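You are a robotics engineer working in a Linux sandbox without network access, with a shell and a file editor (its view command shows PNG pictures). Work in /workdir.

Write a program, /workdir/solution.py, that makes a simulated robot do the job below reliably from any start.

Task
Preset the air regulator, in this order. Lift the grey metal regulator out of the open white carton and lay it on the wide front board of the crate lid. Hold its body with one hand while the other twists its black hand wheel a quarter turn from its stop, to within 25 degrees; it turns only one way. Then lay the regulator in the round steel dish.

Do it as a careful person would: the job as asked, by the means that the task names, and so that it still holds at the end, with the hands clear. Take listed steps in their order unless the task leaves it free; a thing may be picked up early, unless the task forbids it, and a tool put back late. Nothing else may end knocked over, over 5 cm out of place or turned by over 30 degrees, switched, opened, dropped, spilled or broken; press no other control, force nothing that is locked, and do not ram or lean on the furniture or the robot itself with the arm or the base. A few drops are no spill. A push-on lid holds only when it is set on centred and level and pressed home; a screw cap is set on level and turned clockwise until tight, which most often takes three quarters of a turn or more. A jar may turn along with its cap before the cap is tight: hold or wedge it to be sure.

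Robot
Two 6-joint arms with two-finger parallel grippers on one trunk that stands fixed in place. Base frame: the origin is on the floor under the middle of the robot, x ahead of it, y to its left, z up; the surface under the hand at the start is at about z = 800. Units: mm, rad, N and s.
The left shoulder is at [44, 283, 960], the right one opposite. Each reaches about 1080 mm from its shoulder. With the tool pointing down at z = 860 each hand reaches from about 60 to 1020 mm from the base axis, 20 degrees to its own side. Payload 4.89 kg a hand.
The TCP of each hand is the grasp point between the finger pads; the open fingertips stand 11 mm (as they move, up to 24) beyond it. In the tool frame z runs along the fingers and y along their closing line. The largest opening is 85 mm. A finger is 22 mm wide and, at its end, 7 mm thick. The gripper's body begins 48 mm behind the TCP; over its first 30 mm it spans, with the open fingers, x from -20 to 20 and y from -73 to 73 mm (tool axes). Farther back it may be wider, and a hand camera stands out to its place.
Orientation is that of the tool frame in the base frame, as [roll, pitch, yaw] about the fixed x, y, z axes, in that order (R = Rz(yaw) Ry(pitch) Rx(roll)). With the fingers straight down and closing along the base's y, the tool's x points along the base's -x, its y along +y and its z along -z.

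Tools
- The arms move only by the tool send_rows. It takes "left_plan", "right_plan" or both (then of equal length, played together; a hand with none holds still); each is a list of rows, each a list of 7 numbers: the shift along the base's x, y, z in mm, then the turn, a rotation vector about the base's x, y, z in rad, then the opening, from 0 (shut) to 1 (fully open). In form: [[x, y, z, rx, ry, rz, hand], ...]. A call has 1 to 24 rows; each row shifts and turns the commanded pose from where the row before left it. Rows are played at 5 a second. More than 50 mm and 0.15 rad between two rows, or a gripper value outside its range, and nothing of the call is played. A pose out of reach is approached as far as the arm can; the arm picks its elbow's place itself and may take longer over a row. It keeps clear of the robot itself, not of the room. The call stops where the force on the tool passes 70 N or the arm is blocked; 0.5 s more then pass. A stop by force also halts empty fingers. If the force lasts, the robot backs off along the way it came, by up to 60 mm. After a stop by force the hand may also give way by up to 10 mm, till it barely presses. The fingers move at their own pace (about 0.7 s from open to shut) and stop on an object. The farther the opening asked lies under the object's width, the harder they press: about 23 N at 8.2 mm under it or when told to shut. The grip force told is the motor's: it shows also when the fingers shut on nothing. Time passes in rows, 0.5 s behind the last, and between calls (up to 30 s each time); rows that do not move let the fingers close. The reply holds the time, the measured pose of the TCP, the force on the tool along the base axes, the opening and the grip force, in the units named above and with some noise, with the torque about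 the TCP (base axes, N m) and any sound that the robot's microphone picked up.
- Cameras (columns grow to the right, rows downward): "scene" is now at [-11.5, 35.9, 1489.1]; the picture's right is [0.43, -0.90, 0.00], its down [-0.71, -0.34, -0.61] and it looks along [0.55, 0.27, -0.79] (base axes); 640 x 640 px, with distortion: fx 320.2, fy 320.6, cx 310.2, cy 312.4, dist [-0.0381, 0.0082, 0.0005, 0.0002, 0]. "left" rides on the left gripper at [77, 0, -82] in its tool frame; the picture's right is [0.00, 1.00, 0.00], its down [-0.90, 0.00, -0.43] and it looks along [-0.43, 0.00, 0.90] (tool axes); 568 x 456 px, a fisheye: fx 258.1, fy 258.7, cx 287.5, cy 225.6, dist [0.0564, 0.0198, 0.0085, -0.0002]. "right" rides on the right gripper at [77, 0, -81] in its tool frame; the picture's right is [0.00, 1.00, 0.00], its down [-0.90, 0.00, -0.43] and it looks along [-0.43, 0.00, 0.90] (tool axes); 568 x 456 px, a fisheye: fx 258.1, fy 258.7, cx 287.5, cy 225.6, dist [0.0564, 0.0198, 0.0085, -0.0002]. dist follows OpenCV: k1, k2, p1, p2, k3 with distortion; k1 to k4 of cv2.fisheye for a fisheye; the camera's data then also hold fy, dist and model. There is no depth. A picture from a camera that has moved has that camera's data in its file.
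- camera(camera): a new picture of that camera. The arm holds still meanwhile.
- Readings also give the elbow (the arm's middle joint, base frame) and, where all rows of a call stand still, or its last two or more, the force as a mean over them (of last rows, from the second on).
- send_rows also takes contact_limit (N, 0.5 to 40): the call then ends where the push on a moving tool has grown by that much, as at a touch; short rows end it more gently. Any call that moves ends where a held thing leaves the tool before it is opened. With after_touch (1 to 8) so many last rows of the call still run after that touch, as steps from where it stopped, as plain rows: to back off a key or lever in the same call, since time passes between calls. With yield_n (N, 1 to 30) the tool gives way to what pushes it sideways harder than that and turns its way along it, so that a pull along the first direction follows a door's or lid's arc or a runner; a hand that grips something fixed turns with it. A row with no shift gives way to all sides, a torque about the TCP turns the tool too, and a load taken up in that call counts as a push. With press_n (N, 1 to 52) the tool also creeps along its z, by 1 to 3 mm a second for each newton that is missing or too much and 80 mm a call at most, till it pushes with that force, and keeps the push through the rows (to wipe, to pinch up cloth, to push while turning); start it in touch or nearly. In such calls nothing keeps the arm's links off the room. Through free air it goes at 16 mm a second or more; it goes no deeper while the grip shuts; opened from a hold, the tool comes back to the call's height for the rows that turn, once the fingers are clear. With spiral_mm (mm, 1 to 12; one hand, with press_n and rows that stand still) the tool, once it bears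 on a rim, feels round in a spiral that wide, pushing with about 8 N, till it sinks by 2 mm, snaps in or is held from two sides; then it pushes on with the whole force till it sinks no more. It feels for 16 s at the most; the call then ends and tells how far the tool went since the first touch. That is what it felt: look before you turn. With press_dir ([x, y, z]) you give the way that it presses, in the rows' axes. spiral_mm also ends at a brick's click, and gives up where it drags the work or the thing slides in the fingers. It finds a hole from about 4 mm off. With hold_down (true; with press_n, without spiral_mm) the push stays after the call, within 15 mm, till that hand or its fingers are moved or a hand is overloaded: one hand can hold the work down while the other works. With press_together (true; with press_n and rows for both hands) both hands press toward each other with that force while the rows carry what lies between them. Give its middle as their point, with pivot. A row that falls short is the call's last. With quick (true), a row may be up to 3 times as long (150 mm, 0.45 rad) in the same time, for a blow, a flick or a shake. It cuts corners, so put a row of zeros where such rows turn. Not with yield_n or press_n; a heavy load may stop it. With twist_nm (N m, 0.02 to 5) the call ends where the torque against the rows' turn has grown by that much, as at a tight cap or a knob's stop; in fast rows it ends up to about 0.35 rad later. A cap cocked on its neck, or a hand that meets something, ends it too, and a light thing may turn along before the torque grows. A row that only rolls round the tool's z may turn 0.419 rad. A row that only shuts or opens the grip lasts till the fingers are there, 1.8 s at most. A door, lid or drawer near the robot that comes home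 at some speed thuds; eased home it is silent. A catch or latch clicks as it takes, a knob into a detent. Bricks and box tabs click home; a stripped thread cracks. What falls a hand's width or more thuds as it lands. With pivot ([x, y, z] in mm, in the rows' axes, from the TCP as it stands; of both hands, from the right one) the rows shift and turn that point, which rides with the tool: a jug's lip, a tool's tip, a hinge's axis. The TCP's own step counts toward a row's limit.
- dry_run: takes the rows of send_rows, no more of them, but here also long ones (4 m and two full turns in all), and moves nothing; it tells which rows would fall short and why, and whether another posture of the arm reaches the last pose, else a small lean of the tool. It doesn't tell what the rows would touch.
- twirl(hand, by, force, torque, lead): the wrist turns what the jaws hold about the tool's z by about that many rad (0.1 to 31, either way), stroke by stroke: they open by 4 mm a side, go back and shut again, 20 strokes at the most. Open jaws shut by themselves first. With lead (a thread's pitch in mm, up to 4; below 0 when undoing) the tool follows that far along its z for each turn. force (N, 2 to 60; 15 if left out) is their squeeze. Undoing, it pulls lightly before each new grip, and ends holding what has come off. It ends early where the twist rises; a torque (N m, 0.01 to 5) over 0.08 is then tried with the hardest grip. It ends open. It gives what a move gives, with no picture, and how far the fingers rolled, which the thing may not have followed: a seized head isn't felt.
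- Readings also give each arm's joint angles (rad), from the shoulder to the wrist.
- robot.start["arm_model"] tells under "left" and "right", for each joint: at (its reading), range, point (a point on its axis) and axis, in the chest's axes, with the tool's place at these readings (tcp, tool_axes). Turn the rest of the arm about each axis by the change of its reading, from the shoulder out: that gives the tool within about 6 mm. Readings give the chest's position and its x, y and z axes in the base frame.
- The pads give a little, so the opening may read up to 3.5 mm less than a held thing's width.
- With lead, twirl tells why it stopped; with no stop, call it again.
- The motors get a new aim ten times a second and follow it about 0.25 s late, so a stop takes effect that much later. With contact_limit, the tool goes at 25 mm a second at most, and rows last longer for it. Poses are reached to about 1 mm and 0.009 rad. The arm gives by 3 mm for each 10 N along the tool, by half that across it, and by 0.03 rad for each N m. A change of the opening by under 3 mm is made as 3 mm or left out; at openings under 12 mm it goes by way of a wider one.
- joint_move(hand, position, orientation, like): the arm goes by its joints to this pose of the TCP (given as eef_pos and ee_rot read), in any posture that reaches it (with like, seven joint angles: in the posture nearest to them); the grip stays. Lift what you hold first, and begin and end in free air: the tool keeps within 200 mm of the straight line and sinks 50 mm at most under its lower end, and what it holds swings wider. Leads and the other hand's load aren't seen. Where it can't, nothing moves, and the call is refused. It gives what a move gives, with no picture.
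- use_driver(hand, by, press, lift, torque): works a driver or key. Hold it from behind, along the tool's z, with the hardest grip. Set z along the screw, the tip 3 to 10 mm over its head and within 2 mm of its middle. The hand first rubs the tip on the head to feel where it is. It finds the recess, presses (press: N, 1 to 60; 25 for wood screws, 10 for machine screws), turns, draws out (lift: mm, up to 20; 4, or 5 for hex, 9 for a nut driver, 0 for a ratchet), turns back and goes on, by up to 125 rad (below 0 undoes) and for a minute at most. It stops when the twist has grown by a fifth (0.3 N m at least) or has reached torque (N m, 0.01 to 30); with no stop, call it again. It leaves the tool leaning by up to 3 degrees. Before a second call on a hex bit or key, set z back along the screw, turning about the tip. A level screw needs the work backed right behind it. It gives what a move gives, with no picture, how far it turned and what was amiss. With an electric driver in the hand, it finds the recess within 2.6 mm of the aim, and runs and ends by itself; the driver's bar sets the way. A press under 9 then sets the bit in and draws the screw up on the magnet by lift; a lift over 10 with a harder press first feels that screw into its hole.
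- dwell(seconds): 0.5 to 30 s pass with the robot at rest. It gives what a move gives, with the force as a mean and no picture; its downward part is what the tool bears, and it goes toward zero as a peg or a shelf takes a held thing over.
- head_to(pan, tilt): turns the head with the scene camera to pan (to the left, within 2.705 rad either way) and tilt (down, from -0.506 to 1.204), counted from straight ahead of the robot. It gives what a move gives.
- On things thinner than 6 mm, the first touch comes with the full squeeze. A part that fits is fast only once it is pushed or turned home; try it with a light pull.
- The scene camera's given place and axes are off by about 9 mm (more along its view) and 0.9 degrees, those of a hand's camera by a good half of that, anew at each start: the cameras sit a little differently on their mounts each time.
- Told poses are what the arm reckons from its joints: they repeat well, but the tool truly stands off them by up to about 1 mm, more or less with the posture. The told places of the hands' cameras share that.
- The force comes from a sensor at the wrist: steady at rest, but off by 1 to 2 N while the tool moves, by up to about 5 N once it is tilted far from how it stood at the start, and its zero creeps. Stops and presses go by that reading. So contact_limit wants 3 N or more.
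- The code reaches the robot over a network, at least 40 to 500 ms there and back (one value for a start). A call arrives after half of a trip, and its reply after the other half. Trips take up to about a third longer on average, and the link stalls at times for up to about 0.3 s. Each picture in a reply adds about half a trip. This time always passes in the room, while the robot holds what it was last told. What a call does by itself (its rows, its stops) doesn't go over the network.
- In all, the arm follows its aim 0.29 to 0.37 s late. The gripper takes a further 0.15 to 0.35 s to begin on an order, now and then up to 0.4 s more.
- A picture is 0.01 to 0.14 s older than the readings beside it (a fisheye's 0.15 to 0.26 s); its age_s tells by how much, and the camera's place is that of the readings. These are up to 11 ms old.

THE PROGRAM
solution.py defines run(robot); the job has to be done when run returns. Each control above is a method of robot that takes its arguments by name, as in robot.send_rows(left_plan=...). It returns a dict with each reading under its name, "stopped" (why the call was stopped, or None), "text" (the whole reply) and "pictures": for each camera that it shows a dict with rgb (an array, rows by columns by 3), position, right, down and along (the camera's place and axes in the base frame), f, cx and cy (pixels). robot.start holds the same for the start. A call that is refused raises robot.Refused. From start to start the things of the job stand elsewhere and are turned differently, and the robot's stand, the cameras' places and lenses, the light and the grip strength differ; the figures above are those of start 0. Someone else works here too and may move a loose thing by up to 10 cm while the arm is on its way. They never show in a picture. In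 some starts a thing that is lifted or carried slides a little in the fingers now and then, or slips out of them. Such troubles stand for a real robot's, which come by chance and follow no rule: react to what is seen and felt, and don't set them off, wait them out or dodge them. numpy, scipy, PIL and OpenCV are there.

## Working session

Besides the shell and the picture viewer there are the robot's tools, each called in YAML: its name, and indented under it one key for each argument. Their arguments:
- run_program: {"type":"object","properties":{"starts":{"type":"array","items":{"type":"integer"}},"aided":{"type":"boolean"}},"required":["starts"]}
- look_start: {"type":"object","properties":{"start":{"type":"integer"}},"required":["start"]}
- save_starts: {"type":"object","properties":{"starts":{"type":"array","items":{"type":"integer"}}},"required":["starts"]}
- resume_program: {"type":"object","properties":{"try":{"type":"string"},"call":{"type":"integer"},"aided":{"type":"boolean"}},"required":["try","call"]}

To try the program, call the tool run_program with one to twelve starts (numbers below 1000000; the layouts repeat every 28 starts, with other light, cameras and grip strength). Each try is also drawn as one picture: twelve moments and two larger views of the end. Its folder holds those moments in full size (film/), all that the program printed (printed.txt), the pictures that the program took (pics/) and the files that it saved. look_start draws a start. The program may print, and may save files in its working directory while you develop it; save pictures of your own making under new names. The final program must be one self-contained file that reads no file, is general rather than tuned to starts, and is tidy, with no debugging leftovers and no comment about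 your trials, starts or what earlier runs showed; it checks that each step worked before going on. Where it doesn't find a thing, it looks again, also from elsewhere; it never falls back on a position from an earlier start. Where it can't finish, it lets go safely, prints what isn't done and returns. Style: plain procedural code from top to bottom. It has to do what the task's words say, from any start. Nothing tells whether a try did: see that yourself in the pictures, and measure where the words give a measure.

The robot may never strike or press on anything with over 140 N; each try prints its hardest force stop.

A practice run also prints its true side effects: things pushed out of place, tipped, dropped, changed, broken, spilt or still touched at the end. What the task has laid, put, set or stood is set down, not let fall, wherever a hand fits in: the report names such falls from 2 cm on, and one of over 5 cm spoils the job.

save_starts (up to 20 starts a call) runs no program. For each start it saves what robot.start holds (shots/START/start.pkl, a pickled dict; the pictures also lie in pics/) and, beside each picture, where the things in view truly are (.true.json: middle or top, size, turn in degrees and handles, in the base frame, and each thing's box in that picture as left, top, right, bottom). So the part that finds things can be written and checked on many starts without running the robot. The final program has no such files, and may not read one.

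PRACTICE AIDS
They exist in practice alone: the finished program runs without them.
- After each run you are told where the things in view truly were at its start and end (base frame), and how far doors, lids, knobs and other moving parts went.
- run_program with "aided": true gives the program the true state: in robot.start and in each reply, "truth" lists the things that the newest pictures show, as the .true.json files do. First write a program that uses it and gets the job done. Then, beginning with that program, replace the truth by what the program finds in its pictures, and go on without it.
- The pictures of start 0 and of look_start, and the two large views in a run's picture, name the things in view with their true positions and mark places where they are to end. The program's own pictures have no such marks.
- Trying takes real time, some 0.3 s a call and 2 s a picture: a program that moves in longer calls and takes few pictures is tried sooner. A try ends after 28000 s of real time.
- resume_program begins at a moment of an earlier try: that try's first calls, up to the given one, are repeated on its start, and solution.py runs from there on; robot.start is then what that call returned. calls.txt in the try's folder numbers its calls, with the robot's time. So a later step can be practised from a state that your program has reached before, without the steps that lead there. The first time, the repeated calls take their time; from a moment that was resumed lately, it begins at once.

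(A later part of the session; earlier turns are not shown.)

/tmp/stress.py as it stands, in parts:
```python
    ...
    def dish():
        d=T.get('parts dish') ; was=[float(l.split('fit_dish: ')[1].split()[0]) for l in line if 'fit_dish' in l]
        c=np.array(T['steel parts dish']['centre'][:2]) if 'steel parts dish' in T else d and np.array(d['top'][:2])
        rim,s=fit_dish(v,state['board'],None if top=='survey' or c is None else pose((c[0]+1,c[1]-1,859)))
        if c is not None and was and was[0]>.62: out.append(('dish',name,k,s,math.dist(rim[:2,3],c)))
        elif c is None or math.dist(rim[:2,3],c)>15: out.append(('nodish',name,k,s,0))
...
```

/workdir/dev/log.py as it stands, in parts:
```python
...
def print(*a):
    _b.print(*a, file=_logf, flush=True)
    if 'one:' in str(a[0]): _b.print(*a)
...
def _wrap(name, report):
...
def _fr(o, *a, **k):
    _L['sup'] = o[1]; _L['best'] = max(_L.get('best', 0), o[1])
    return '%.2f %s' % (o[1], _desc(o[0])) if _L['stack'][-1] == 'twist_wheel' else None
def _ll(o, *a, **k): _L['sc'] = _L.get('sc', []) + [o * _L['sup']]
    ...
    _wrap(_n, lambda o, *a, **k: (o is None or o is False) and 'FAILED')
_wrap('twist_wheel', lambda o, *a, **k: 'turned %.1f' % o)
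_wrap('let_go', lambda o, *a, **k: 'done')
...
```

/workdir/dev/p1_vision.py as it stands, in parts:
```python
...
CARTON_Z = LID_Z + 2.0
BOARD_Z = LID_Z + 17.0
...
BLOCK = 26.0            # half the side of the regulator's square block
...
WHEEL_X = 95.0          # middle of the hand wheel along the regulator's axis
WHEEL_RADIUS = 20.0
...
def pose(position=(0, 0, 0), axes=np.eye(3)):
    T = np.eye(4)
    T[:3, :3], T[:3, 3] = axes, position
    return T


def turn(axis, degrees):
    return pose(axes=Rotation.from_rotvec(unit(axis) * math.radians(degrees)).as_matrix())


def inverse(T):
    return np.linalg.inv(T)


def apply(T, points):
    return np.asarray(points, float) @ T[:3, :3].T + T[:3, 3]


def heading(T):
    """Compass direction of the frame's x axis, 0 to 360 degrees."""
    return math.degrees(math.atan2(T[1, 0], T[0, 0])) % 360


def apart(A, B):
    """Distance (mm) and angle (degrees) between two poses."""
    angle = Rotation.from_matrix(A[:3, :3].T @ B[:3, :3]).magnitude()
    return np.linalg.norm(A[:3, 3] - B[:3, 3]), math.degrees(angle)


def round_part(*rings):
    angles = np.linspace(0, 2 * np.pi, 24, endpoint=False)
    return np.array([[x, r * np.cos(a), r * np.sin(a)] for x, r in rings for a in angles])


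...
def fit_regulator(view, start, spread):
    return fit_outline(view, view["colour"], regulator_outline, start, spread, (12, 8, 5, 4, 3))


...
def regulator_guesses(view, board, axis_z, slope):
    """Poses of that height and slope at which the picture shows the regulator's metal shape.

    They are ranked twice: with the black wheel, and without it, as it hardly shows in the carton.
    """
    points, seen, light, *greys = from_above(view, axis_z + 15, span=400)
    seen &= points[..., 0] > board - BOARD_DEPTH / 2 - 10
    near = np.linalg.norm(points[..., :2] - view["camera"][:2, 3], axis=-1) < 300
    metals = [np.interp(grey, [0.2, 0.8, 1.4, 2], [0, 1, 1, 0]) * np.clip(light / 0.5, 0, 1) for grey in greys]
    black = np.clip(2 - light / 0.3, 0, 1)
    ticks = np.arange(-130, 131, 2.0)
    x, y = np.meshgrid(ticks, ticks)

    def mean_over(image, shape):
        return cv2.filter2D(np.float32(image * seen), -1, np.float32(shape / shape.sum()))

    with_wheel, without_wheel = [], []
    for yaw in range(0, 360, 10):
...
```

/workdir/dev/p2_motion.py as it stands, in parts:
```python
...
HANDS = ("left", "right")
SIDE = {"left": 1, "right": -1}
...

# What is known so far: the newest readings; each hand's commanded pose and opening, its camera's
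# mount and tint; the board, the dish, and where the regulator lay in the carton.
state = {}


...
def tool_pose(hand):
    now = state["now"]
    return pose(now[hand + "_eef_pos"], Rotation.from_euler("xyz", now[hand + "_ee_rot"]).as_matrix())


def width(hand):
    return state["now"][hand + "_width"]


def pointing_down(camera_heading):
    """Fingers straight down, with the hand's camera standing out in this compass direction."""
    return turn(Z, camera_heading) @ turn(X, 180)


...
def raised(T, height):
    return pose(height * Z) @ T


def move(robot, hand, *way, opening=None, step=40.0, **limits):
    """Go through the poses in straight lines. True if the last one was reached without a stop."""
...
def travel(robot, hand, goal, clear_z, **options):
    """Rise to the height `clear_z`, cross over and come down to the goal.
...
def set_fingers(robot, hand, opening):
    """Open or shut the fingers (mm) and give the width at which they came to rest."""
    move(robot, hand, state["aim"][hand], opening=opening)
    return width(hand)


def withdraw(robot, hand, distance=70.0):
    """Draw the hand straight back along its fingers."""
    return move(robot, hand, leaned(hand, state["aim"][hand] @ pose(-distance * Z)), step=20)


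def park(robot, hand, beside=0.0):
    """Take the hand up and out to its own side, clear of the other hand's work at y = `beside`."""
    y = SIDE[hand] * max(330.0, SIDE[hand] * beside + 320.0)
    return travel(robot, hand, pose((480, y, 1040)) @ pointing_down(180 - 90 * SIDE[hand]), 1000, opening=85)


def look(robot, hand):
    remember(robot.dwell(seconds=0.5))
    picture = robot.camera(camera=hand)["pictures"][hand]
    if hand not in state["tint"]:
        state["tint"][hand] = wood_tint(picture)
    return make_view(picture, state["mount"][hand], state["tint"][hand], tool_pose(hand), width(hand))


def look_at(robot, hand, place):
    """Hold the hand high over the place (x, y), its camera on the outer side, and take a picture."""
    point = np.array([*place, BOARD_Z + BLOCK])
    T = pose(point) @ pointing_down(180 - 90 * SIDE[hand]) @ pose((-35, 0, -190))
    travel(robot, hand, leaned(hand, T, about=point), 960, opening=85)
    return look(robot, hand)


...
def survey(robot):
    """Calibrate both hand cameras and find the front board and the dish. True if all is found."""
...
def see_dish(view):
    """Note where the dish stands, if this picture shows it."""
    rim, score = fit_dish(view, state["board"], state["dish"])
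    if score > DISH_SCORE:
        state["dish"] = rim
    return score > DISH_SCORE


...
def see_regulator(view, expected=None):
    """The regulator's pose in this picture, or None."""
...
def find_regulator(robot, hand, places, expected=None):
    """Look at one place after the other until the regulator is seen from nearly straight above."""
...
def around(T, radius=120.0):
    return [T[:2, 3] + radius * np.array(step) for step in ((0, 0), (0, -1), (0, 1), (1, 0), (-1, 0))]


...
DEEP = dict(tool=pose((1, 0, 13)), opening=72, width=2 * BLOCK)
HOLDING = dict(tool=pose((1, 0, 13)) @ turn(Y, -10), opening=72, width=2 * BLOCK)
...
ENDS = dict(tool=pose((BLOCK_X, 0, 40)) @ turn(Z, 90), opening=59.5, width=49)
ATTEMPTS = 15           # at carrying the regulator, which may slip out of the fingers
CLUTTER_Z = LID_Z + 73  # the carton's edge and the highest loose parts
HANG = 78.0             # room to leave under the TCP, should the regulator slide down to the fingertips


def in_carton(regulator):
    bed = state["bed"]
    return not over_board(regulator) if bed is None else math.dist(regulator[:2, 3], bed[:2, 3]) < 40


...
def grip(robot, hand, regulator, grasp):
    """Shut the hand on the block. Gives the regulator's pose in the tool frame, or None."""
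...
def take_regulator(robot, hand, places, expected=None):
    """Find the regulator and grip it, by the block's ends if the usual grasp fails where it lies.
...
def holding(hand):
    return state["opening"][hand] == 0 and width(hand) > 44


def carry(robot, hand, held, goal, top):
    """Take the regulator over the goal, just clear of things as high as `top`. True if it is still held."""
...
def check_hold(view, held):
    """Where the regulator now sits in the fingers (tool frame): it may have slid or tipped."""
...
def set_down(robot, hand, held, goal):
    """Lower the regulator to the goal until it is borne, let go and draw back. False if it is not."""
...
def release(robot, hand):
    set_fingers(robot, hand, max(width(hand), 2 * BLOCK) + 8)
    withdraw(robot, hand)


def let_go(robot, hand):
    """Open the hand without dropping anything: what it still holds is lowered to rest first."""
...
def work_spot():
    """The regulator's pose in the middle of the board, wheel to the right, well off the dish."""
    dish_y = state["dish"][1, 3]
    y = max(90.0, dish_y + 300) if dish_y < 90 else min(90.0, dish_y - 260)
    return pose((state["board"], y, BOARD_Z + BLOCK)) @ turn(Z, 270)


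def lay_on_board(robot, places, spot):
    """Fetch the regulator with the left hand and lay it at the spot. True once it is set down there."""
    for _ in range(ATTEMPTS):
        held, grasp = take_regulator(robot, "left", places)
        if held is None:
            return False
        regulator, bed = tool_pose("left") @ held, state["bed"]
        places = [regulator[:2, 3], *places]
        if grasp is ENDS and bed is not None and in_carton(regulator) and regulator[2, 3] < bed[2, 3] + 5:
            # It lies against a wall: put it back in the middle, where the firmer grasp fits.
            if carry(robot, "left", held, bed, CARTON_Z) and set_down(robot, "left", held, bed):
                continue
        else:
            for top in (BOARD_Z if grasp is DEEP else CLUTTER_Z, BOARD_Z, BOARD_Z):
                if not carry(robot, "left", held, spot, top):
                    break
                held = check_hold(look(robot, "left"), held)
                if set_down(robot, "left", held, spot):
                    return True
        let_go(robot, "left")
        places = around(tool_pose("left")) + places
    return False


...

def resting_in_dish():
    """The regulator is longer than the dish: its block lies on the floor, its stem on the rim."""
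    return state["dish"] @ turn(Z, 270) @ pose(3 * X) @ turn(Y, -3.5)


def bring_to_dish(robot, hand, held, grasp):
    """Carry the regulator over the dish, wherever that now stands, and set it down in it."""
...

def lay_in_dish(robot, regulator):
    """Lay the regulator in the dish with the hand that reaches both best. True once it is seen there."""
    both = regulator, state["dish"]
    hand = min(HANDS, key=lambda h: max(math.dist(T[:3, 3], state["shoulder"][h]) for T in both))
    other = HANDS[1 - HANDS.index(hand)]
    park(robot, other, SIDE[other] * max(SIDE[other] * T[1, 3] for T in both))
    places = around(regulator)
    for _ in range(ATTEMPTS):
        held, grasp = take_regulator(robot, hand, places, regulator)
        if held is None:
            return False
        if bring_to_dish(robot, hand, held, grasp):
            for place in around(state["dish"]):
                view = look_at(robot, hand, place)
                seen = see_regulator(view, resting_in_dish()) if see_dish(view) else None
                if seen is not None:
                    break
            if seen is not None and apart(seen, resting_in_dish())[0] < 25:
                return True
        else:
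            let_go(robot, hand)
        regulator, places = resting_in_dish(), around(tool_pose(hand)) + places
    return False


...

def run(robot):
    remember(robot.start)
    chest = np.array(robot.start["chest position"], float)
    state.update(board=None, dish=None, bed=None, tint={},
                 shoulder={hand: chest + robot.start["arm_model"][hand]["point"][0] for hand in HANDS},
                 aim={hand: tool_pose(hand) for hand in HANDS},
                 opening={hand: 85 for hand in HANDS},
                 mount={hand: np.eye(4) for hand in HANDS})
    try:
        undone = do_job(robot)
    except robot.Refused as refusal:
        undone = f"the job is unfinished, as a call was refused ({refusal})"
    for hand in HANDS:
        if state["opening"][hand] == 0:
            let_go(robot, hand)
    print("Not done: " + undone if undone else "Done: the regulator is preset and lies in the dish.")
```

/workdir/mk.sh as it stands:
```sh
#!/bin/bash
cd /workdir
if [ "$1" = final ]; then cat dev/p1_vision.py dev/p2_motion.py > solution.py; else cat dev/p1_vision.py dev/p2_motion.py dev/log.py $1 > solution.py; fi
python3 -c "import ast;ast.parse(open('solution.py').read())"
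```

View /workdir/view/a.png

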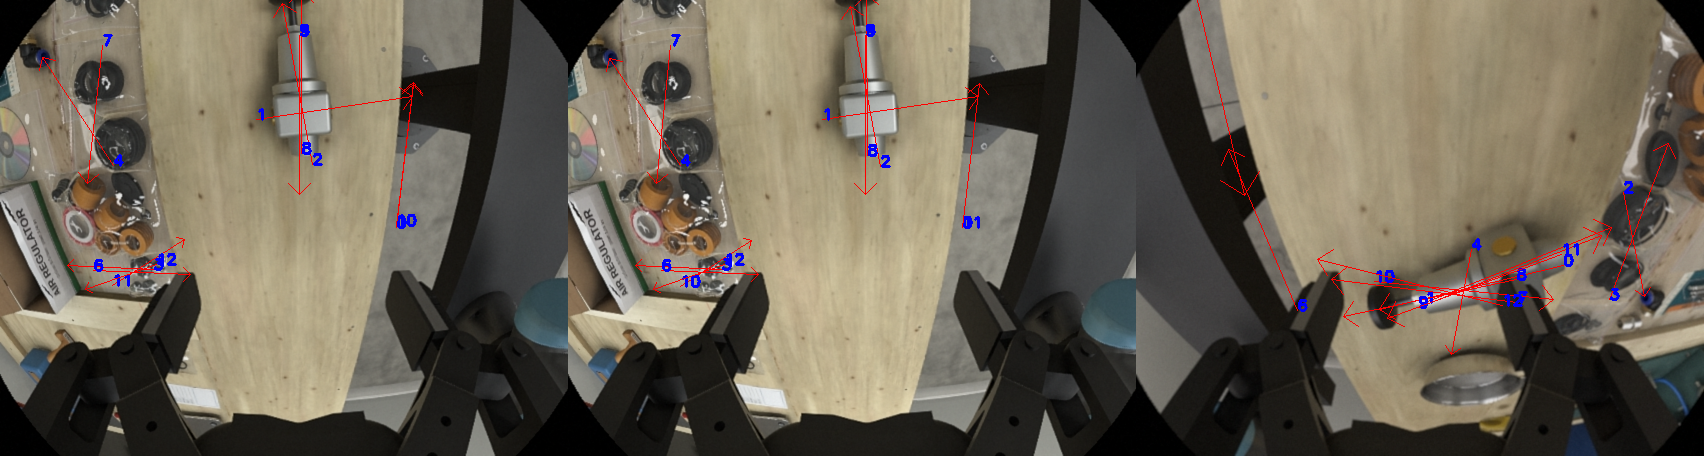

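```bash
cd /workdir; cp dev/p1_vision.py dev/p1_good025.py.bak; cp dev/p2_motion.py dev/p2_good025.py.bak
python3 - <<'EOF'
p='dev/p2_motion.py'; s=open(p).read()
def rep(a,b):
    global s
    assert s.count(a)==1,(s.count(a),a); s=s.replace(a,b)

rep('''# What is known so far: the newest readings; each hand's commanded pose and opening, its camera's
# mount and tint; the board, the dish, and where the regulator lay in the carton.
''','''# What is known so far: the newest readings; each hand's commanded pose and opening, its camera's
# mount and tint; the board, the dish, and where the regulator lay in the carton; the way that the
# wheel turns, and its angle from the stop (None where that is in doubt).
''')

i=s.index('def lay_on_board'); j=s.index('def resting_in_dish')
s=s[:i]+'''def lay_on_board(robot, hand, places, spot):
    """Fetch the regulator and lay it at the spot. True once it is set down there."""
    for _ in range(ATTEMPTS):
        held, grasp = take_regulator(robot, hand, places)
        if held is None:
            return False
        regulator, bed = tool_pose(hand) @ held, state["bed"]
        places = [regulator[:2, 3], *places]
        if grasp is ENDS and bed is not None and in_carton(regulator) and regulator[2, 3] < bed[2, 3] + 5:
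            # It lies against a wall: put it back in the middle, where the firmer grasp fits.
            if carry(robot, hand, held, bed, CARTON_Z) and set_down(robot, hand, held, bed):
                continue
        else:
            bare_way = grasp is DEEP and across(regulator, spot) < across(state["dish"], spot) - 100
            for top in (BOARD_Z if bare_way else CLUTTER_Z, BOARD_Z, BOARD_Z):
                if not carry(robot, hand, held, spot, top):
                    break
                held = check_hold(look(robot, hand), held)
                if set_down(robot, hand, held, spot):
                    return True
        let_go(robot, hand)
        places = around(tool_pose(hand)) + places
    return False


def wheel_grasp(regulator, roll, back=0.0):
    """The tool across the wheel's rim, leaning away from the body and rolled about the wheel's axis."""
    return (regulator @ pose(WHEEL_X * X) @ turn(-X, roll) @ turn(Y, 20)
            @ pose((11 + back) * Z) @ pointing_down(0))


def wheel_roll(regulator):
    """The right hand's roll about the wheel's axis, clockwise as seen from the wheel's end."""
    fingers = inverse(regulator)[:3, :3] @ tool_pose("right")[:3, 1]
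    return math.degrees(math.atan2(fingers[2], -fingers[1]))


def roll_to(robot, regulator, roll, **limits):
    arc = np.linspace(wheel_roll(regulator), roll, 11)[1:]
    return move(robot, "right", *[wheel_grasp(regulator, a) for a in arc], **limits)


def on_wheel():
    return abs(width("right") - 2 * WHEEL_RADIUS) < 4


def reach_wheel(robot, regulator):
    """Put the right hand's open fingers round the wheel. Gives the regulator's pose, or None."""
    if not travel(robot, "right", wheel_grasp(regulator, 0, 49), regulator[2, 3] + 130, opening=54):
        return None
    seen, support = fit_regulator(look(robot, "right"), regulator, (4, 3, 1.5, 0.1, 0.5, 0.3))
    if support < 0.35 or apart(seen, regulator)[0] > 10:
        return None
    sag = BOARD_Z + BLOCK - apply(seen, WHEEL_X * X)[2]     # lying on a port, it tips onto its wheel
    regulator = raised(seen, max(0.0, sag))
    way = wheel_grasp(regulator, 0, 46), wheel_grasp(regulator, 0)
    return regulator if move(robot, "right", *way, step=5, contact_limit=6) else None


def twist_wheel(robot, regulator):
    """Turn the wheel to a quarter turn, in short strokes that keep the fingers off the board.

    A wheel whose angle is in doubt is first turned back until its stop is felt.
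    """
    for _ in range(12):
        known = state["wheel"] is not None
        stroke = state["sense"] * (min(STROKE, 90 - state["wheel"]) if known else -STROKE)
        if abs(stroke) < 4 or not roll_to(robot, regulator, -stroke / 2):
            break
        set_fingers(robot, "right", 0)
        if not on_wheel() or not holding("left"):
            break
        before = wheel_roll(regulator)
        free = roll_to(robot, regulator, stroke / 2, twist_nm=0.3)
        if not on_wheel():
            state["wheel"] = None
            break
        if known:
            state["wheel"] += state["sense"] * (wheel_roll(regulator) - before)
        if not free and (not known or state["wheel"] < 20):
            state.update(wheel=0.0, sense=-np.sign(stroke))
        set_fingers(robot, "right", 54)
    set_fingers(robot, "right", 54)
    roll_to(robot, regulator, 0)


def preset_wheel(robot, spot):
    """Hold the body on the board with the left hand and turn the wheel with the right.

    Gives the regulator's pose once the wheel stands at a quarter turn, else None.
    """
    park(robot, "right", spot[1, 3])
    for _ in range(8):
        regulator = find_regulator(robot, "left", around(spot), spot)
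        if regulator is None:
            return None
        if across(regulator, spot) > 60 or abs(heading(regulator) - heading(spot)) > 25:
            if not lay_on_board(robot, "left", around(regulator), spot):
                return None
            continue
        held = grip(robot, "left", regulator, HOLDING)
        if held is None:
            continue
        regulator = tool_pose("left") @ held
        reached = reach_wheel(robot, regulator)
        if reached is not None:
            twist_wheel(robot, reached)
        withdraw(robot, "right")
        park(robot, "right", regulator[1, 3])
        release(robot, "left")
        if state["wheel"] is not None and abs(state["wheel"] - 90) < 8:
            return regulator
    return None


'''+s[j:]

i=s.index('def lay_in_dish'); j=s.index('def run(robot)')
s=s[:i]+'''def seen_in_dish(robot, hand):
    for place in around(state["dish"]):
        view = look_at(robot, hand, place)
        seen = see_regulator(view, resting_in_dish()) if see_dish(view) else None
        if seen is not None:
            return apart(seen, resting_in_dish())[0] < 25
    return False


def lay_in_dish(robot, hand, regulator):
    """Lay the regulator in the dish. True once it is seen there.

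    Should it slip out and tumble, its wheel may have turned: then that has to be set anew first.
    """
    other = HANDS[1 - HANDS.index(hand)]
    park(robot, other, SIDE[other] * max(SIDE[other] * T[1, 3] for T in (regulator, state["dish"])))
    places = []
    for _ in range(ATTEMPTS):
        places = around(regulator) + places
        held, grasp = take_regulator(robot, hand, places, regulator)
        if held is None:
            return False
        if bring_to_dish(robot, hand, held, grasp):
            if seen_in_dish(robot, hand):
                return True
            regulator = resting_in_dish()
            continue
        let_go(robot, hand)
        lost_at = tool_pose(hand)
        regulator = find_regulator(robot, hand, around(lost_at) + places, resting_in_dish())
        if regulator is None or across(regulator, lost_at) > 30:
            state["wheel"] = None
            return False
    return False


def do_job(robot):
    """Gives None, or the part of the job that is not done."""
    if not survey(robot):
        return "the fingers, the board or the dish could not be made out, so no step is done"
    park(robot, "right", work_spot()[1, 3])
    hand = "left"
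    places = [(state["board"] + behind, y) for behind in (430, 220, 0) for y in (200, 100, 300, 0, 400)]
    for _ in range(ATTEMPTS):
        spot = work_spot()
        if not lay_on_board(robot, hand, places, spot):
            return "the regulator is not on the board, its wheel is not set and it is not in the dish"
        regulator = preset_wheel(robot, spot)
        if regulator is None:
            return "the wheel is not at a quarter turn and the regulator is not in the dish"
        hand = min(HANDS, key=lambda h: max(math.dist(T[:3, 3], state["shoulder"][h])
                                            for T in (regulator, state["dish"])))
        if lay_in_dish(robot, hand, regulator):
            return None
        if state["wheel"] is not None:
            break
        places = around(tool_pose(hand)) + around(state["dish"])
    return "the regulator is not in the dish"


'''+s[j:]
rep('state.update(board=None, dish=None, bed=None, tint={},','state.update(board=None, dish=None, bed=None, wheel=0.0, sense=1, tint={},')
rep('''HANG = 78.0             # room to leave under the TCP, should the regulator slide down to the fingertips
''','''HANG = 78.0             # room to leave under the TCP, should the regulator slide down to the fingertips
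STROKE = 31.0           # degrees that the wheel is turned in one grip
''')
import re
n0=len(re.findall(r'math\.dist\(([\w\["\]()]+)\[:2, 3\], ([\w\["\]()]+?)\[:2, 3\]\)',s))
s=re.sub(r'math\.dist\(([\w\["\]()]+)\[:2, 3\], ([\w\["\]()]+?)\[:2, 3\]\)',r'across(\1, \2)',s)
s=s.replace('across(','level_distance(')
open(p,'w').write(s); print(n0)
p='dev/p1_vision.py'; s=open(p).read()
rep('''def round_part(''','''def level_distance(A, B):
    """Distance (mm) between two poses as seen from above."""
    return math.dist(A[:2, 3], B[:2, 3])


def round_part(''')
open(p,'w').write(s)
p='dev/log.py'; s=open(p).read()
rep("_L['stack'][-1] == 'twist_wheel'","_L['stack'][-1] == 'reach_wheel'")
rep("_wrap('twist_wheel', lambda o, *a, **k: 'turned %.1f' % o)","_wrap('twist_wheel', lambda o, *a, **k: 'turned %s' % state['wheel'])\n_wrap('reach_wheel', lambda o, *a, **k: o is None and 'FAILED')\n_wrap('roll_to', lambda o, r, T, a, **k: k and '%s at %.1f T %.2f left T %.2f Fr %s Fl %s w %.1f/%.1f grip %.0f' % (o, wheel_roll(T), state['now']['right_torque'] @ T[:3, 0], state['now']['left_torque'] @ T[:3, 0], state['now']['right_force'], state['now']['left_force'], width('right'), width('left'), state['now']['right_gripper_force']))")
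open(p,'w').write(s)
EOF
grep -n "level_distance" dev/p2_motion.py | cut -c1-140; ./mk.sh final; awk 'length>110{print FILENAME": "FNR}' solution.py; cat dev/inject.py; cat /tmp/scen.py
```

```text
5
235:    return not over_board(regulator) if bed is None else level_distance(regulator, bed) < 40
241:    off_dish = level_distance(regulator, state["dish"]) > DISH_RADIUS + 50
264:        if level_distance(seen, regulator) < 5 and apart(seen, regulator)[1] < 8:
316:        stuck = failed_at is not None and level_distance(failed_at, regulator) < 12
411:            bare_way = grasp is DEEP and level_distance(regulator, spot) < level_distance(state["dish"], spot) - 100
494:        if level_distance(regulator, spot) > 60 or abs(heading(regulator) - heading(spot)) > 25:
535:        if misses == 0 and level_distance(goal, resting_in_dish()) < 8:
571:        if regulator is None or level_distance(regulator, lost_at) > 30:
solution.py: 358
solution.py: 848


# ================= dev fault injection (not part of the final program)
# keyed by the true dish y of the start; (kind, params)
_SC = SCEN
_done = set()
def _scenario():
    y = state['dish0']
    return _SC[min(_SC, key=lambda k: math.dist(k, y))]
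_carry0 = carry
def carry(robot, hand, held, goal, top):
    state.setdefault('dish0', state['dish'][:2, 3].copy())
    for i, (kind, p) in enumerate(_scenario()):
        if i in _done or not holding(hand): continue
        to_dish = 'bring_to_dish' in _L['stack']
        here = state['aim'][hand]
        if kind == 'carton' and not to_dish and in_carton(here @ held):
            dx, dy, h, yaw, roll = p
            c = pose((here @ held)[:3, 3])
            move(robot, hand, leaned(hand, raised(here, h)), step=10)
            move(robot, hand, leaned(hand, pose((dx, dy, h)) @ c @ turn(Z, yaw) @ turn(Y, roll) @ inverse(c) @ here), step=4, contact_limit=6)
        elif kind == 'path' and not to_dish:
            g = goal.copy(); g[0, 3] = state['board'] + p[0]; g[1, 3] = np.interp(g[0, 3], [goal[0, 3], here[0, 3]], [goal[1, 3], (here @ held)[1, 3]])
            if not _carry0(robot, hand, held, g, top): return False
        elif kind == 'dish' and to_dish and top > BOARD_Z:
            if not _carry0(robot, hand, held, pose((*p, 0)) @ goal, top): return False
        elif kind == 'moved' and to_dish:
            _done.add(i); print('INJECT', kind, p)
            state['dish'] = pose((*p, 0)) @ state['dish']
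            return _carry0(robot, hand, held, pose((*p, 0)) @ goal, top)
        else: continue
        _done.add(i); print('INJECT', kind, p)
        set_fingers(robot, hand, 58)
        return False
    return _carry0(robot, hand, held, goal, top)
_spot0 = work_spot
def work_spot():
    state.setdefault('dish0', state['dish'][:2, 3].copy())
    T = _spot0()
    for kind, p in _scenario():
        if kind == 'spot': T[1, 3] = p; print('INJECT spot', p)
    return T

SCEN = {(412,-163): [('dish', (0, 0))],
        (440,-298): [('dish', (15, -25)), ('spot', 380)],
        (486,-214): [('dish', (45, 0))],
        (472,-97): [('dish', (0, 30))],
        (509,-262): [('spot', 385), ('dish', (-10, 10))],
        (391,-449): [('spot', -150)]}
```

```bash
cd /workdir; sed -n 358p solution.py; python3 - <<'EOF'
p='dev/p2_motion.py'; s=open(p).read()
def rep(a,b):
    global s
    assert s.count(a)==1,(s.count(a),a); s=s.replace(a,b)
rep('''            bare_way = grasp is DEEP and level_distance(regulator, spot) < level_distance(state["dish"], spot) - 100
            for top in (BOARD_Z if bare_way else CLUTTER_Z, BOARD_Z, BOARD_Z):
''','''            short_of_dish = level_distance(regulator, spot) < level_distance(state["dish"], spot) - 100
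            for top in (BOARD_Z if grasp is DEEP and short_of_dish else CLUTTER_Z, BOARD_Z, BOARD_Z):
''')
open(p,'w').write(s)
p='dev/p1_vision.py'; s=open(p).read()
rep('''    metals = [np.interp(grey, [0.2, 0.8, 1.4, 2], [0, 1, 1, 0]) * np.clip(light / 0.5, 0, 1) for grey in greys]
''','''    metals = np.interp(greys, [0.2, 0.8, 1.4, 2], [0, 1, 1, 0]) * np.clip(light / 0.5, 0, 1)
''') if 'metals = [np.interp' in s else None
open(p,'w').write(s)
EOF
./mk.sh final; awk 'length>110{print FILENAME": "FNR}' solution.py
cat > /tmp/scen.py <<'EOF'

SCEN = {(412,-163): [('dish', (0, 95))],
        (440,-298): [('dish', (55, 70))],
        (391,-449): [('dish', (25, 100))],
        (561,-21): [('dish', (-80, 30))],
        (509,-262): [('dish', (-20, -100))]}
EOF
./mk.sh "/tmp/scen.py dev/inject.py"
```

```text
    metals = [np.interp(grey, [0.2, 0.8, 1.4, 2], [0, 1, 1, 0]) * np.clip(light / 0.5, 0, 1) for grey in greys]
```

run_program:
  starts: [70,69,64,63,59]
  aided: true

```text
start 70: the program ran to its end; ended at 174 s after 104 calls; force stops 0; side effects: none; picture: runs/026_start70/film.png
truly, at the start (base frame, mm): air regulator middle [901.0, 241.0, 828.0], turned -88.0 degrees; front lid board top [465.0, 70.0, 817.0], turned -90.0 degrees; regulator hand wheel middle [904.0, 146.0, 828.0], turned to -0.0 degrees (shut 0.0, open 2160.0); parts dish top [412.0, -163.0, 831.0], turned -172.0 degrees; 53 mm O-ring middle [666.0, -117.0, 804.0], turned -90.0 degrees; 45 mm O-ring middle [674.0, -104.0, 808.0], turned -90.0 degrees; flat flange gasket middle [666.0, -115.0, 801.0], turned -90.0 degrees; steel parts dish middle [412.0, -163.0, 838.0], turned -172.0 degrees; 9 x 16 x 3.5 mm stem seal middle [672.0, -109.0, 803.0], turned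 -90.0 degrees; o-ring bag middle [695.0, -115.0, 804.0]; small o-ring bag middle [720.0, -115.0, 802.0]; 46 mm O-ring middle [699.0, -1.0, 815.0], turned -91.0 degrees; 28 x 50 x 7 mm rod seal middle [696.0, -7.0, 810.0], turned -90.0 degrees; 28 x 50 x 5 mm rod seal middle [678.0, -3.0, 804.0], turned -90.0 degrees; rod seal bag middle [696.0, -13.0, 805.0]; steel hex nipple middle [782.0, -119.0, 810.0], turned 88.0 degrees
truly, at the end (base frame, mm): air regulator middle [410.0, -171.0, 859.0], turned -90.0 degrees; front lid board top [465.0, 70.0, 817.0], turned -90.0 degrees; regulator hand wheel middle [410.0, -265.0, 865.0], turned to 87.5 degrees (shut 0.0, open 2160.0); parts dish top [410.0, -167.0, 831.0], turned -176.0 degrees; regulator adjusting screw middle [410.0, -246.0, 863.0], slid to 0.3 (shut 0.0, open 8.0); steel parts dish middle [410.0, -167.0, 838.0], turned -176.0 degrees; adjustable spanner middle [690.0, -390.0, 808.0], turned -65.0 degrees; 53 mm O-ring middle [666.0, -117.0, 804.0], turned -90.0 degrees; flat flange gasket middle [666.0, -115.0, 801.0], turned -90.0 degrees; 45 mm O-ring middle [674.0, -104.0, 808.0], turned -90.0 degrees; 9 x 16 x 3.5 mm stem seal middle [672.0, -109.0, 803.0], turned -90.0 degrees; o-ring bag middle [695.0, -115.0, 804.0]; 14 mm O-ring middle [714.0, -130.0, 802.0], turned -90.0 degrees; rag middle [718.0, -693.0, 813.0], its own corners [[735.0, -684.0, 801.0], [803.0, -754.0, 801.0], [673.0, -804.0, 822.0], [635.0, -656.0, 801.0]], 49% lying open; 14 mm O-ring middle [714.0, -115.0, 802.0], turned -90.0 degrees; small o-ring bag middle [720.0, -115.0, 802.0]
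truly, parts that move: regulator hand wheel turns from 0 (shut) to 2160 (open) degrees: -0 at the start, -0 to 87.9 on the way, 87.5 at the end; carton lid turns from 0 (shut) to 150 (open) degrees: 150 at the start, 150 to 150 on the way, 150 at the end; regulator adjusting screw slides from 0 (shut) to 8 (open) mm: -0 at the start, -0 to 0.3 on the way, 0.3 at the end
Done: the regulator is preset and lies in the dish.

start 69: the program ran to its end; ended at 356 s after 192 calls; force stops 0; side effects: none; picture: runs/026_start69/film.png
truly, at the start (base frame, mm): air regulator middle [851.0, 141.0, 828.0], turned -88.0 degrees; front lid board top [415.0, -30.0, 817.0], turned -90.0 degrees; regulator hand wheel middle [854.0, 46.0, 828.0], turned to -0.0 degrees (shut 0.0, open 2160.0); parts dish top [440.0, -298.0, 831.0], turned -55.0 degrees; 14 mm O-ring middle [664.0, -230.0, 802.0], turned -90.0 degrees; 14 mm O-ring middle [677.0, -223.0, 803.0], turned -90.0 degrees; steel hex nipple middle [732.0, -219.0, 810.0], turned 88.0 degrees; o-ring bag middle [644.0, -215.0, 804.0]; 14 mm O-ring middle [664.0, -215.0, 802.0], turned -90.0 degrees; small o-ring bag middle [670.0, -215.0, 802.0]; 45 mm O-ring middle [624.0, -204.0, 808.0], turned -90.0 degrees; 53 mm O-ring middle [616.0, -217.0, 804.0], turned -90.0 degrees; 9 x 16 x 3.5 mm stem seal middle [622.0, -209.0, 803.0], turned -90.0 degrees; flat flange gasket middle [616.0, -215.0, 801.0], turned -90.0 degrees; push-in elbow middle [739.0, -167.0, 812.0], turned 177.0 degrees; chevron seal set middle [622.0, 108.0, 814.0], turned -90.0 degrees
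truly, at the end (base frame, mm): air regulator middle [440.0, -304.0, 859.0], turned -91.0 degrees; front lid board top [415.0, -30.0, 817.0], turned -90.0 degrees; regulator hand wheel middle [438.0, -398.0, 865.0], turned to 88.1 degrees (shut 0.0, open 2160.0); parts dish top [440.0, -298.0, 831.0], turned -55.0 degrees; regulator adjusting screw middle [439.0, -379.0, 864.0], slid to 0.3 (shut 0.0, open 8.0); steel parts dish middle [440.0, -298.0, 838.0], turned -55.0 degrees; 32 mm O-ring middle [640.0, 420.0, 802.0], turned -90.0 degrees; 53 mm O-ring middle [616.0, -217.0, 804.0], turned -90.0 degrees; flat flange gasket middle [616.0, -215.0, 801.0], turned -90.0 degrees; 45 mm O-ring middle [624.0, -204.0, 808.0], turned -90.0 degrees; 9 x 16 x 3.5 mm stem seal middle [622.0, -209.0, 803.0], turned -90.0 degrees; 32 mm O-ring middle [675.0, 395.0, 802.0], turned -90.0 degrees; open poly bag middle [682.0, 408.0, 801.0]; o-ring bag middle [645.0, -215.0, 804.0]; 14 mm O-ring middle [664.0, -230.0, 802.0], turned -90.0 degrees; 14 mm O-ring middle [664.0, -215.0, 802.0], turned -90.0 degrees
truly, parts that move: regulator hand wheel turns from 0 (shut) to 2160 (open) degrees: -0 at the start, -0 to 93.1 on the way, 88.1 at the end; carton lid turns from 0 (shut) to 150 (open) degrees: 150 at the start, 150 to 150 on the way, 150 at the end; regulator adjusting screw slides from 0 (shut) to 8 (open) mm: -0 at the start, -0 to 0.3 on the way, 0.3 at the end
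Done: the regulator is preset and lies in the dish.

start 64: the program ran to its end; ended at 2101 s after 1044 calls; force stops 0; side effects: none; picture: runs/026_start64/film.png
truly, at the start (base frame, mm): air regulator middle [901.0, 141.0, 828.0], turned -88.0 degrees; front lid board top [465.0, -30.0, 817.0], turned -90.0 degrees; regulator hand wheel middle [904.0, 46.0, 828.0], turned to -0.0 degrees (shut 0.0, open 2160.0); parts dish top [391.0, -449.0, 831.0], turned -172.0 degrees; 8 x 20 x 6 mm valve seat middle [655.0, 162.0, 804.0], turned -90.0 degrees; chevron seal set middle [672.0, 108.0, 814.0], turned -90.0 degrees; grey wiper ring middle [685.0, 202.0, 805.0], turned -90.0 degrees; rubber valve cup middle [685.0, 162.0, 806.0], turned -90.0 degrees; 53 mm O-ring middle [666.0, -217.0, 804.0], turned -90.0 degrees; grey guide bush middle [710.0, 202.0, 808.0], turned -55.0 degrees; small cup bag middle [696.0, 163.0, 804.0]; 45 mm O-ring middle [674.0, -204.0, 808.0], turned -90.0 degrees; flat flange gasket middle [666.0, -215.0, 801.0], turned -90.0 degrees; 9 x 16 x 3.5 mm stem seal middle [672.0, -209.0, 803.0], turned -90.0 degrees; small bush bag middle [708.0, 203.0, 803.0]; valve parts bag middle [713.0, 181.0, 805.0]
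truly, at the end (base frame, mm): air regulator middle [390.0, -456.0, 859.0], turned -90.0 degrees; front lid board top [465.0, -30.0, 817.0], turned -90.0 degrees; regulator hand wheel middle [389.0, -551.0, 865.0], turned to 89.6 degrees (shut 0.0, open 2160.0); parts dish top [390.0, -450.0, 831.0], turned -171.0 degrees; regulator adjusting screw middle [389.0, -531.0, 864.0], slid to 0.3 (shut 0.0, open 8.0); steel parts dish middle [390.0, -450.0, 838.0], turned -171.0 degrees; open poly bag middle [732.0, 408.0, 801.0]; check card middle [705.0, 565.0, 800.0], turned -94.0 degrees; grey wiper ring middle [685.0, 202.0, 805.0], turned -90.0 degrees; 8 x 20 x 6 mm valve seat middle [655.0, 162.0, 804.0], turned -90.0 degrees; grey guide bush middle [710.0, 202.0, 808.0], turned -55.0 degrees; small bush bag middle [708.0, 203.0, 803.0]; adjustable spanner middle [690.0, -490.0, 808.0], turned -65.0 degrees; rubber valve cup middle [685.0, 162.0, 806.0], turned -90.0 degrees; valve parts bag middle [713.0, 181.0, 805.0]; small cup bag middle [696.0, 163.0, 804.0]
truly, parts that move: regulator hand wheel turns from 0 (shut) to 2160 (open) degrees: -0 at the start, -0 to 101.2 on the way, 89.6 at the end; carton lid turns from 0 (shut) to 150 (open) degrees: 150 at the start, 150 to 150 on the way, 150 at the end; regulator adjusting screw slides from 0 (shut) to 8 (open) mm: -0 at the start, -0 to 0.3 on the way, 0.3 at the end
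Done: the regulator is preset and lies in the dish.

start 63: the program ran to its end; ended at 445 s after 211 calls; force stops 0; side effects: none; picture: runs/026_start63/film.png
truly, at the start (base frame, mm): air regulator middle [951.0, 191.0, 828.0], turned -88.0 degrees; front lid board top [515.0, 20.0, 817.0], turned -90.0 degrees; regulator hand wheel middle [954.0, 96.0, 828.0], turned to -0.0 degrees (shut 0.0, open 2160.0); parts dish top [561.0, -21.0, 831.0], turned -86.0 degrees; steel parts dish middle [561.0, -21.0, 838.0], turned -86.0 degrees; 53 mm O-ring middle [716.0, -167.0, 804.0], turned -90.0 degrees; 8 x 20 x 6 mm valve seat middle [705.0, 212.0, 804.0], turned -90.0 degrees; 45 mm O-ring middle [724.0, -154.0, 808.0], turned -90.0 degrees; flat flange gasket middle [716.0, -165.0, 801.0], turned -90.0 degrees; chevron seal set middle [722.0, 158.0, 814.0], turned -90.0 degrees; 9 x 16 x 3.5 mm stem seal middle [722.0, -159.0, 803.0], turned -90.0 degrees; thermal switch middle [705.0, 127.0, 804.0], turned -88.0 degrees; rubber valve cup middle [735.0, 212.0, 806.0], turned -90.0 degrees; o-ring bag middle [745.0, -165.0, 804.0]; grey wiper ring middle [735.0, 252.0, 805.0], turned -90.0 degrees; chevron seal set middle [748.0, 119.0, 821.0], turned 122.0 degrees
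truly, at the end (base frame, mm): air regulator middle [562.0, -20.0, 861.0], turned -91.0 degrees; front lid board top [515.0, 20.0, 817.0], turned -90.0 degrees; regulator hand wheel middle [561.0, -114.0, 864.0], turned to 88.3 degrees (shut 0.0, open 2160.0); parts dish top [563.0, -14.0, 831.0], turned -76.0 degrees; regulator adjusting screw middle [561.0, -95.0, 863.0], slid to 0.3 (shut 0.0, open 8.0); steel parts dish middle [563.0, -14.0, 838.0], turned -76.0 degrees; 64 mm O-ring middle [721.0, 27.0, 817.0], turned -90.0 degrees; 43 x 59 x 6.5 mm piston seal middle [715.0, 26.0, 812.0], turned -90.0 degrees; 28 x 50 x 5 mm rod seal middle [728.0, -53.0, 804.0], turned -90.0 degrees; 46 mm O-ring middle [749.0, -51.0, 815.0], turned -91.0 degrees; 28 x 50 x 7 mm rod seal middle [746.0, -57.0, 810.0], turned -90.0 degrees; 42 x 65 x 7 mm piston seal middle [723.0, 25.0, 805.0], turned -90.0 degrees; grey rubber diaphragm middle [717.0, 26.0, 801.0], turned -90.0 degrees; grey rubber washer middle [734.0, -56.0, 801.0], turned -90.0 degrees; rod seal bag middle [746.0, -63.0, 805.0]; 45 mm O-ring middle [724.0, -154.0, 808.0], turned -90.0 degrees
truly, parts that move: regulator hand wheel turns from 0 (shut) to 2160 (open) degrees: -0 at the start, -0 to 89.1 on the way, 88.3 at the end; carton lid turns from 0 (shut) to 150 (open) degrees: 150 at the start, 150 to 150 on the way, 150 at the end; regulator adjusting screw slides from 0 (shut) to 8 (open) mm: -0 at the start, -0 to 0.3 on the way, 0.3 at the end
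Done: the regulator is preset and lies in the dish.

start 59: the program ran to its end; ended at 630 s after 334 calls; force stops 0; side effects: none; picture: runs/026_start59/film.png
truly, at the start (base frame, mm): air regulator middle [951.0, 191.0, 828.0], turned -88.0 degrees; front lid board top [515.0, 20.0, 817.0], turned -90.0 degrees; regulator hand wheel middle [954.0, 96.0, 828.0], turned to -0.0 degrees (shut 0.0, open 2160.0); parts dish top [509.0, -262.0, 831.0], turned -44.0 degrees; steel parts dish middle [509.0, -262.0, 838.0], turned -44.0 degrees; 53 mm O-ring middle [716.0, -167.0, 804.0], turned -90.0 degrees; 8 x 20 x 6 mm valve seat middle [705.0, 212.0, 804.0], turned -90.0 degrees; 45 mm O-ring middle [724.0, -154.0, 808.0], turned -90.0 degrees; flat flange gasket middle [716.0, -165.0, 801.0], turned -90.0 degrees; grey wiper ring middle [735.0, 252.0, 805.0], turned -90.0 degrees; 9 x 16 x 3.5 mm stem seal middle [722.0, -159.0, 803.0], turned -90.0 degrees; rubber valve cup middle [735.0, 212.0, 806.0], turned -90.0 degrees; grey guide bush middle [760.0, 252.0, 808.0], turned -55.0 degrees; chevron seal set middle [722.0, 158.0, 814.0], turned -90.0 degrees; o-ring bag middle [745.0, -165.0, 804.0]; small cup bag middle [746.0, 213.0, 804.0]
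truly, at the end (base frame, mm): air regulator middle [511.0, -268.0, 859.0], turned -90.0 degrees; front lid board top [515.0, 20.0, 817.0], turned -90.0 degrees; regulator hand wheel middle [512.0, -362.0, 865.0], turned to 86.8 degrees (shut 0.0, open 2160.0); parts dish top [511.0, -264.0, 831.0], turned -47.0 degrees; regulator adjusting screw middle [512.0, -343.0, 863.0], slid to 0.3 (shut 0.0, open 8.0); steel parts dish middle [511.0, -264.0, 838.0], turned -47.0 degrees; 53 mm O-ring middle [716.0, -167.0, 804.0], turned -90.0 degrees; flat flange gasket middle [716.0, -165.0, 801.0], turned -90.0 degrees; 45 mm O-ring middle [724.0, -154.0, 808.0], turned -90.0 degrees; 9 x 16 x 3.5 mm stem seal middle [722.0, -159.0, 803.0], turned -90.0 degrees; o-ring bag middle [745.0, -165.0, 804.0]; 14 mm O-ring middle [764.0, -180.0, 802.0], turned -90.0 degrees; 14 mm O-ring middle [764.0, -165.0, 802.0], turned -90.0 degrees; small o-ring bag middle [770.0, -165.0, 802.0]; 14 mm O-ring middle [777.0, -173.0, 803.0], turned -90.0 degrees; 32 mm O-ring middle [740.0, 470.0, 802.0], turned -90.0 degrees
truly, parts that move: regulator hand wheel turns from 0 (shut) to 2160 (open) degrees: -0 at the start, -0 to 98.5 on the way, 86.8 at the end; carton lid turns from 0 (shut) to 150 (open) degrees: 150 at the start, 150 to 150 on the way, 150 at the end; regulator adjusting screw slides from 0 (shut) to 8 (open) mm: -0 at the start, -0 to 0.3 on the way, 0.3 at the end
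Done: the regulator is preset and lies in the dish.
```

```bash
cd /workdir; ls -l --time-style=full-iso runs/026_*/log.txt | awk '{print $7,$9}'; f(){ grep -E "FAILED|left the tool|NOT REACHED|let_go|grip:|turned|INJECT" runs/026_start$1/log.txt | cut -c1-125 | sed 's/STOP row [0-9]* ([a-z]* hand): the held thing left the tool; the comm*an*/SLIP/; s/ F \[.*//; s/ p[0-9]* / /; s/^ *//; s/ t=[0-9.]*//' | grep -v "carry: FAILED\|bring_to_dish: FAILED\|let_go" | sed 's/turned \([0-9]*\)\.[0-9]*/turned \1/' | tr '\n' ';'; echo; }; f 64
```

```text
00:38:54.777269830 runs/026_start59/log.txt
00:02:46.213178363 runs/026_start63/log.txt
03:28:04.829697942 runs/026_start64/log.txt
00:00:03.377171495 runs/026_start69/log.txt
23:31:54.457100259 runs/026_start70/log.txt
#16 grip: NARROW;#17 left SLIP [896.9, 149.1, 952.0];#31 grip: SHALLOW FAILED;#40 grip: ENDS;#60 grip: HOLDING;#78 twist_wheel: turned 89;#93 grip: DEEP;#95 right SLIP [437.7, -73.6, 893.8];#105 lay_in_dish: FAILED;#115 grip: DEEP;#117 right SLIP [455.4, 87.3, 894.5];#131 grip: DEEP;#152 grip: HOLDING;#182 twist_wheel: turned 89;#197 grip: DEEP;#199 right SLIP [433.6, -103.1, 895.0];#209 lay_in_dish: FAILED;#219 grip: DEEP;#240 grip: HOLDING;#270 twist_wheel: turned 89;#285 grip: DEEP;INJECT dish (25, 100);#297 lay_in_dish: FAILED;#306 grip: SHALLOW;#308 right STOP row 15 (right hand): the held thing left the tool; the comm [455.1, 94.1, 950.4];#322 grip: DEEP;#343 grip: HOLDING;#377 twist_wheel: turned 89;#392 grip: DEEP;#394 right SLIP [429.6, -130.1, 894.4];#404 lay_in_dish: FAILED;#414 grip: DEEP;#416 right SLIP [456.0, 89.8, 895.8];#433 grip: DEEP;#454 grip: HOLDING;#484 twist_wheel: turned 89;#499 grip: DEEP;#501 right SLIP [435.2, -105.7, 893.3];#511 lay_in_dish: FAILED;#521 grip: DEEP;#542 grip: HOLDING;#572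 twist_wheel: turned 90;#587 grip: DEEP;#589 right SLIP [435.6, -70.7, 894.0];#599 lay_in_dish: FAILED;#609 grip: DEEP;#630 grip: HOLDING;#660 twist_wheel: turned 89;#675 grip: DEEP;#677 right SLIP [437.7, -42.2, 895.3];#687 lay_in_dish: FAILED;#697 grip: DEEP;#718 grip: HOLDING;#752 twist_wheel: turned 90;#767 grip: DEEP;#769 right SLIP [427.7, -124.6, 894.7];#776 lay_in_dish: FAILED;#786 grip: DEEP;#807 grip: HOLDING;#837 twist_wheel: turned 89;#841 move: NOT REACHED left [456.  101.8 924.9] off 6.1 1.3 [0.342, 0.093, 0.0, 2.094, 2.258, 1.417, -1.236];#852 grip: DEEP;#854 right SLIP [431.2, -112.5, 893.6];#864 lay_in_dish: FAILED;#874 grip: DEEP;#895 grip: HOLDING;#925 twist_wheel: turned 89;#940 grip: DEEP;#942 right SLIP [432.6, -116.3, 894.3];#952 lay_in_dish: FAILED;#962 grip: DEEP;#983 grip: HOLDING;#1013 twist_wheel: turned 89;#1028 grip: DEEP;
```

```bash
cd /workdir; grep -E "roll_to|twist|INJECT" runs/026_start69/log.txt | cut -c1-170
```

```text
#43 p08 roll_to: True at 15.6 T 0.12 left T -0.13 Fr [0.2, -0.2, 1.2] Fl [-1.0, -0.5, 0.5] w 40.3/51.9 grip 38
#47 p08 roll_to: False at 7.8 T 0.09 left T -0.10 Fr [-1.0, -0.7, 0.2] Fl [1.0, -0.5, 0.0] w 40.9/51.9 grip 38
#51 p08 roll_to: True at 15.6 T 0.10 left T -0.03 Fr [-0.3, -1.1, 0.4] Fl [0.9, -1.2, 0.1] w 41.5/51.9 grip 38
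#55 p08 roll_to: True at 2.9 T 0.06 left T -0.05 Fr [-2.9, -1.2, 1.3] Fl [2.6, 0.2, -0.2] w 41.5/51.9 grip 37
#58 p08 twist_wheel: turned 90.00194398969242
INJECT dish (55, 70)
#134 p19 roll_to: True at -15.3 T -0.13 left T -0.17 Fr [-0.5, -2.2, -0.5] Fl [2.9, 0.8, -0.2] w 40.9/51.9 grip 37
#138 p19 roll_to: True at -15.4 T -0.01 left T -0.16 Fr [-0.3, -1.8, -0.7] Fl [1.9, 0.2, 1.0] w 40.9/51.9 grip 37
#142 p19 roll_to: True at -15.6 T -0.08 left T -0.06 Fr [-0.4, -1.9, 0.7] Fl [2.4, 0.0, 0.8] w 40.3/51.9 grip 38
#146 p19 roll_to: False at 13.9 T 0.14 left T -0.16 Fr [0.1, -1.0, 1.1] Fl [1.4, 0.0, -0.2] w 40.3/51.9 grip 38
#150 p19 roll_to: True at 15.6 T 0.19 left T -0.23 Fr [-2.9, -1.2, 2.0] Fl [1.7, -1.2, -0.8] w 40.3/51.9 grip 38
#154 p19 roll_to: True at 15.6 T 0.08 left T -0.17 Fr [-1.0, -0.9, 0.1] Fl [0.9, -0.4, 0.2] w 40.3/51.9 grip 38
#158 p19 roll_to: True at 14.0 T 0.12 left T -0.19 Fr [-2.2, -2.2, 1.0] Fl [1.6, 0.4, -0.5] w 40.9/51.9 grip 38
#161 p19 twist_wheel: turned 89.69379286403283
```

```bash
cd /workdir; python3 - <<'EOF'
import glob,re
low=[];high=[];inj=[]
for f in sorted(glob.glob('runs/*/log.txt')):
    last=None; pend=None; set_=False
    for l in open(f):
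        if 'twist_wheel: turned' in l: set_=True; last=None
        m=re.search(r'left the tool.*?\[([-\d.]+), ([-\d.]+), ([-\d.]+)\]',l)
        if m: pend=('slip',float(m.group(3)))
        if l.startswith('INJECT dish'): pend=('inj',937)
        m=re.search(r'see_regulator: \S+ n\d+ \[(.*?)\] h(\d+).* wheel (-?\d+)',l)
        if m:
            w=int(m.group(3))
            if pend and last is not None and set_: (inj if pend[0]=='inj' else low if pend[1]<915 else high).append(w-last)
            pend=None; last=w
print('low',len(low),sorted(low)); print('high',len(high),sorted(high)); print('injected',len(inj),sorted(inj))
EOF
grep -h "roll_to: False" runs/026_*/log.txt | awk '{print $6,$8}' | tr '\n' ';'; echo; grep -c "roll_to" runs/026_*/log.txt; grep -l "twist" runs/01[1-8]*/log.txt runs/02[345]*/log.txt | xargs grep -h "STOP" | grep -ci "twist\|torque"
```

```text
low 20 [-8, -7, -5, -4, -4, -4, -3, -2, -2, -1, -1, 0, 0, 0, 0, 0, 2, 2, 6, 10]
high 16 [-17, -13, -13, -4, -4, -2, -2, -1, -1, -1, 0, 0, 0, 1, 4, 15]
injected 10 [-13, -3, 0, 0, 0, 0, 4, 5, 6, 13]
10.0 -0.02;14.7 0.01;3.6 0.09;-5.6 0.11;-4.4 0.08;9.8 0.25;-14.0 0.01;-14.9 -0.03;-6.0 0.21;14.1 0.35;-14.6 0.10;-12.0 0.23;-8.9 0.23;7.8 0.09;13.9 0.14;
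runs/026_start59/log.txt:17
runs/026_start63/log.txt:9
runs/026_start64/log.txt:65
runs/026_start69/log.txt:11
runs/026_start70/log.txt:3
2
```

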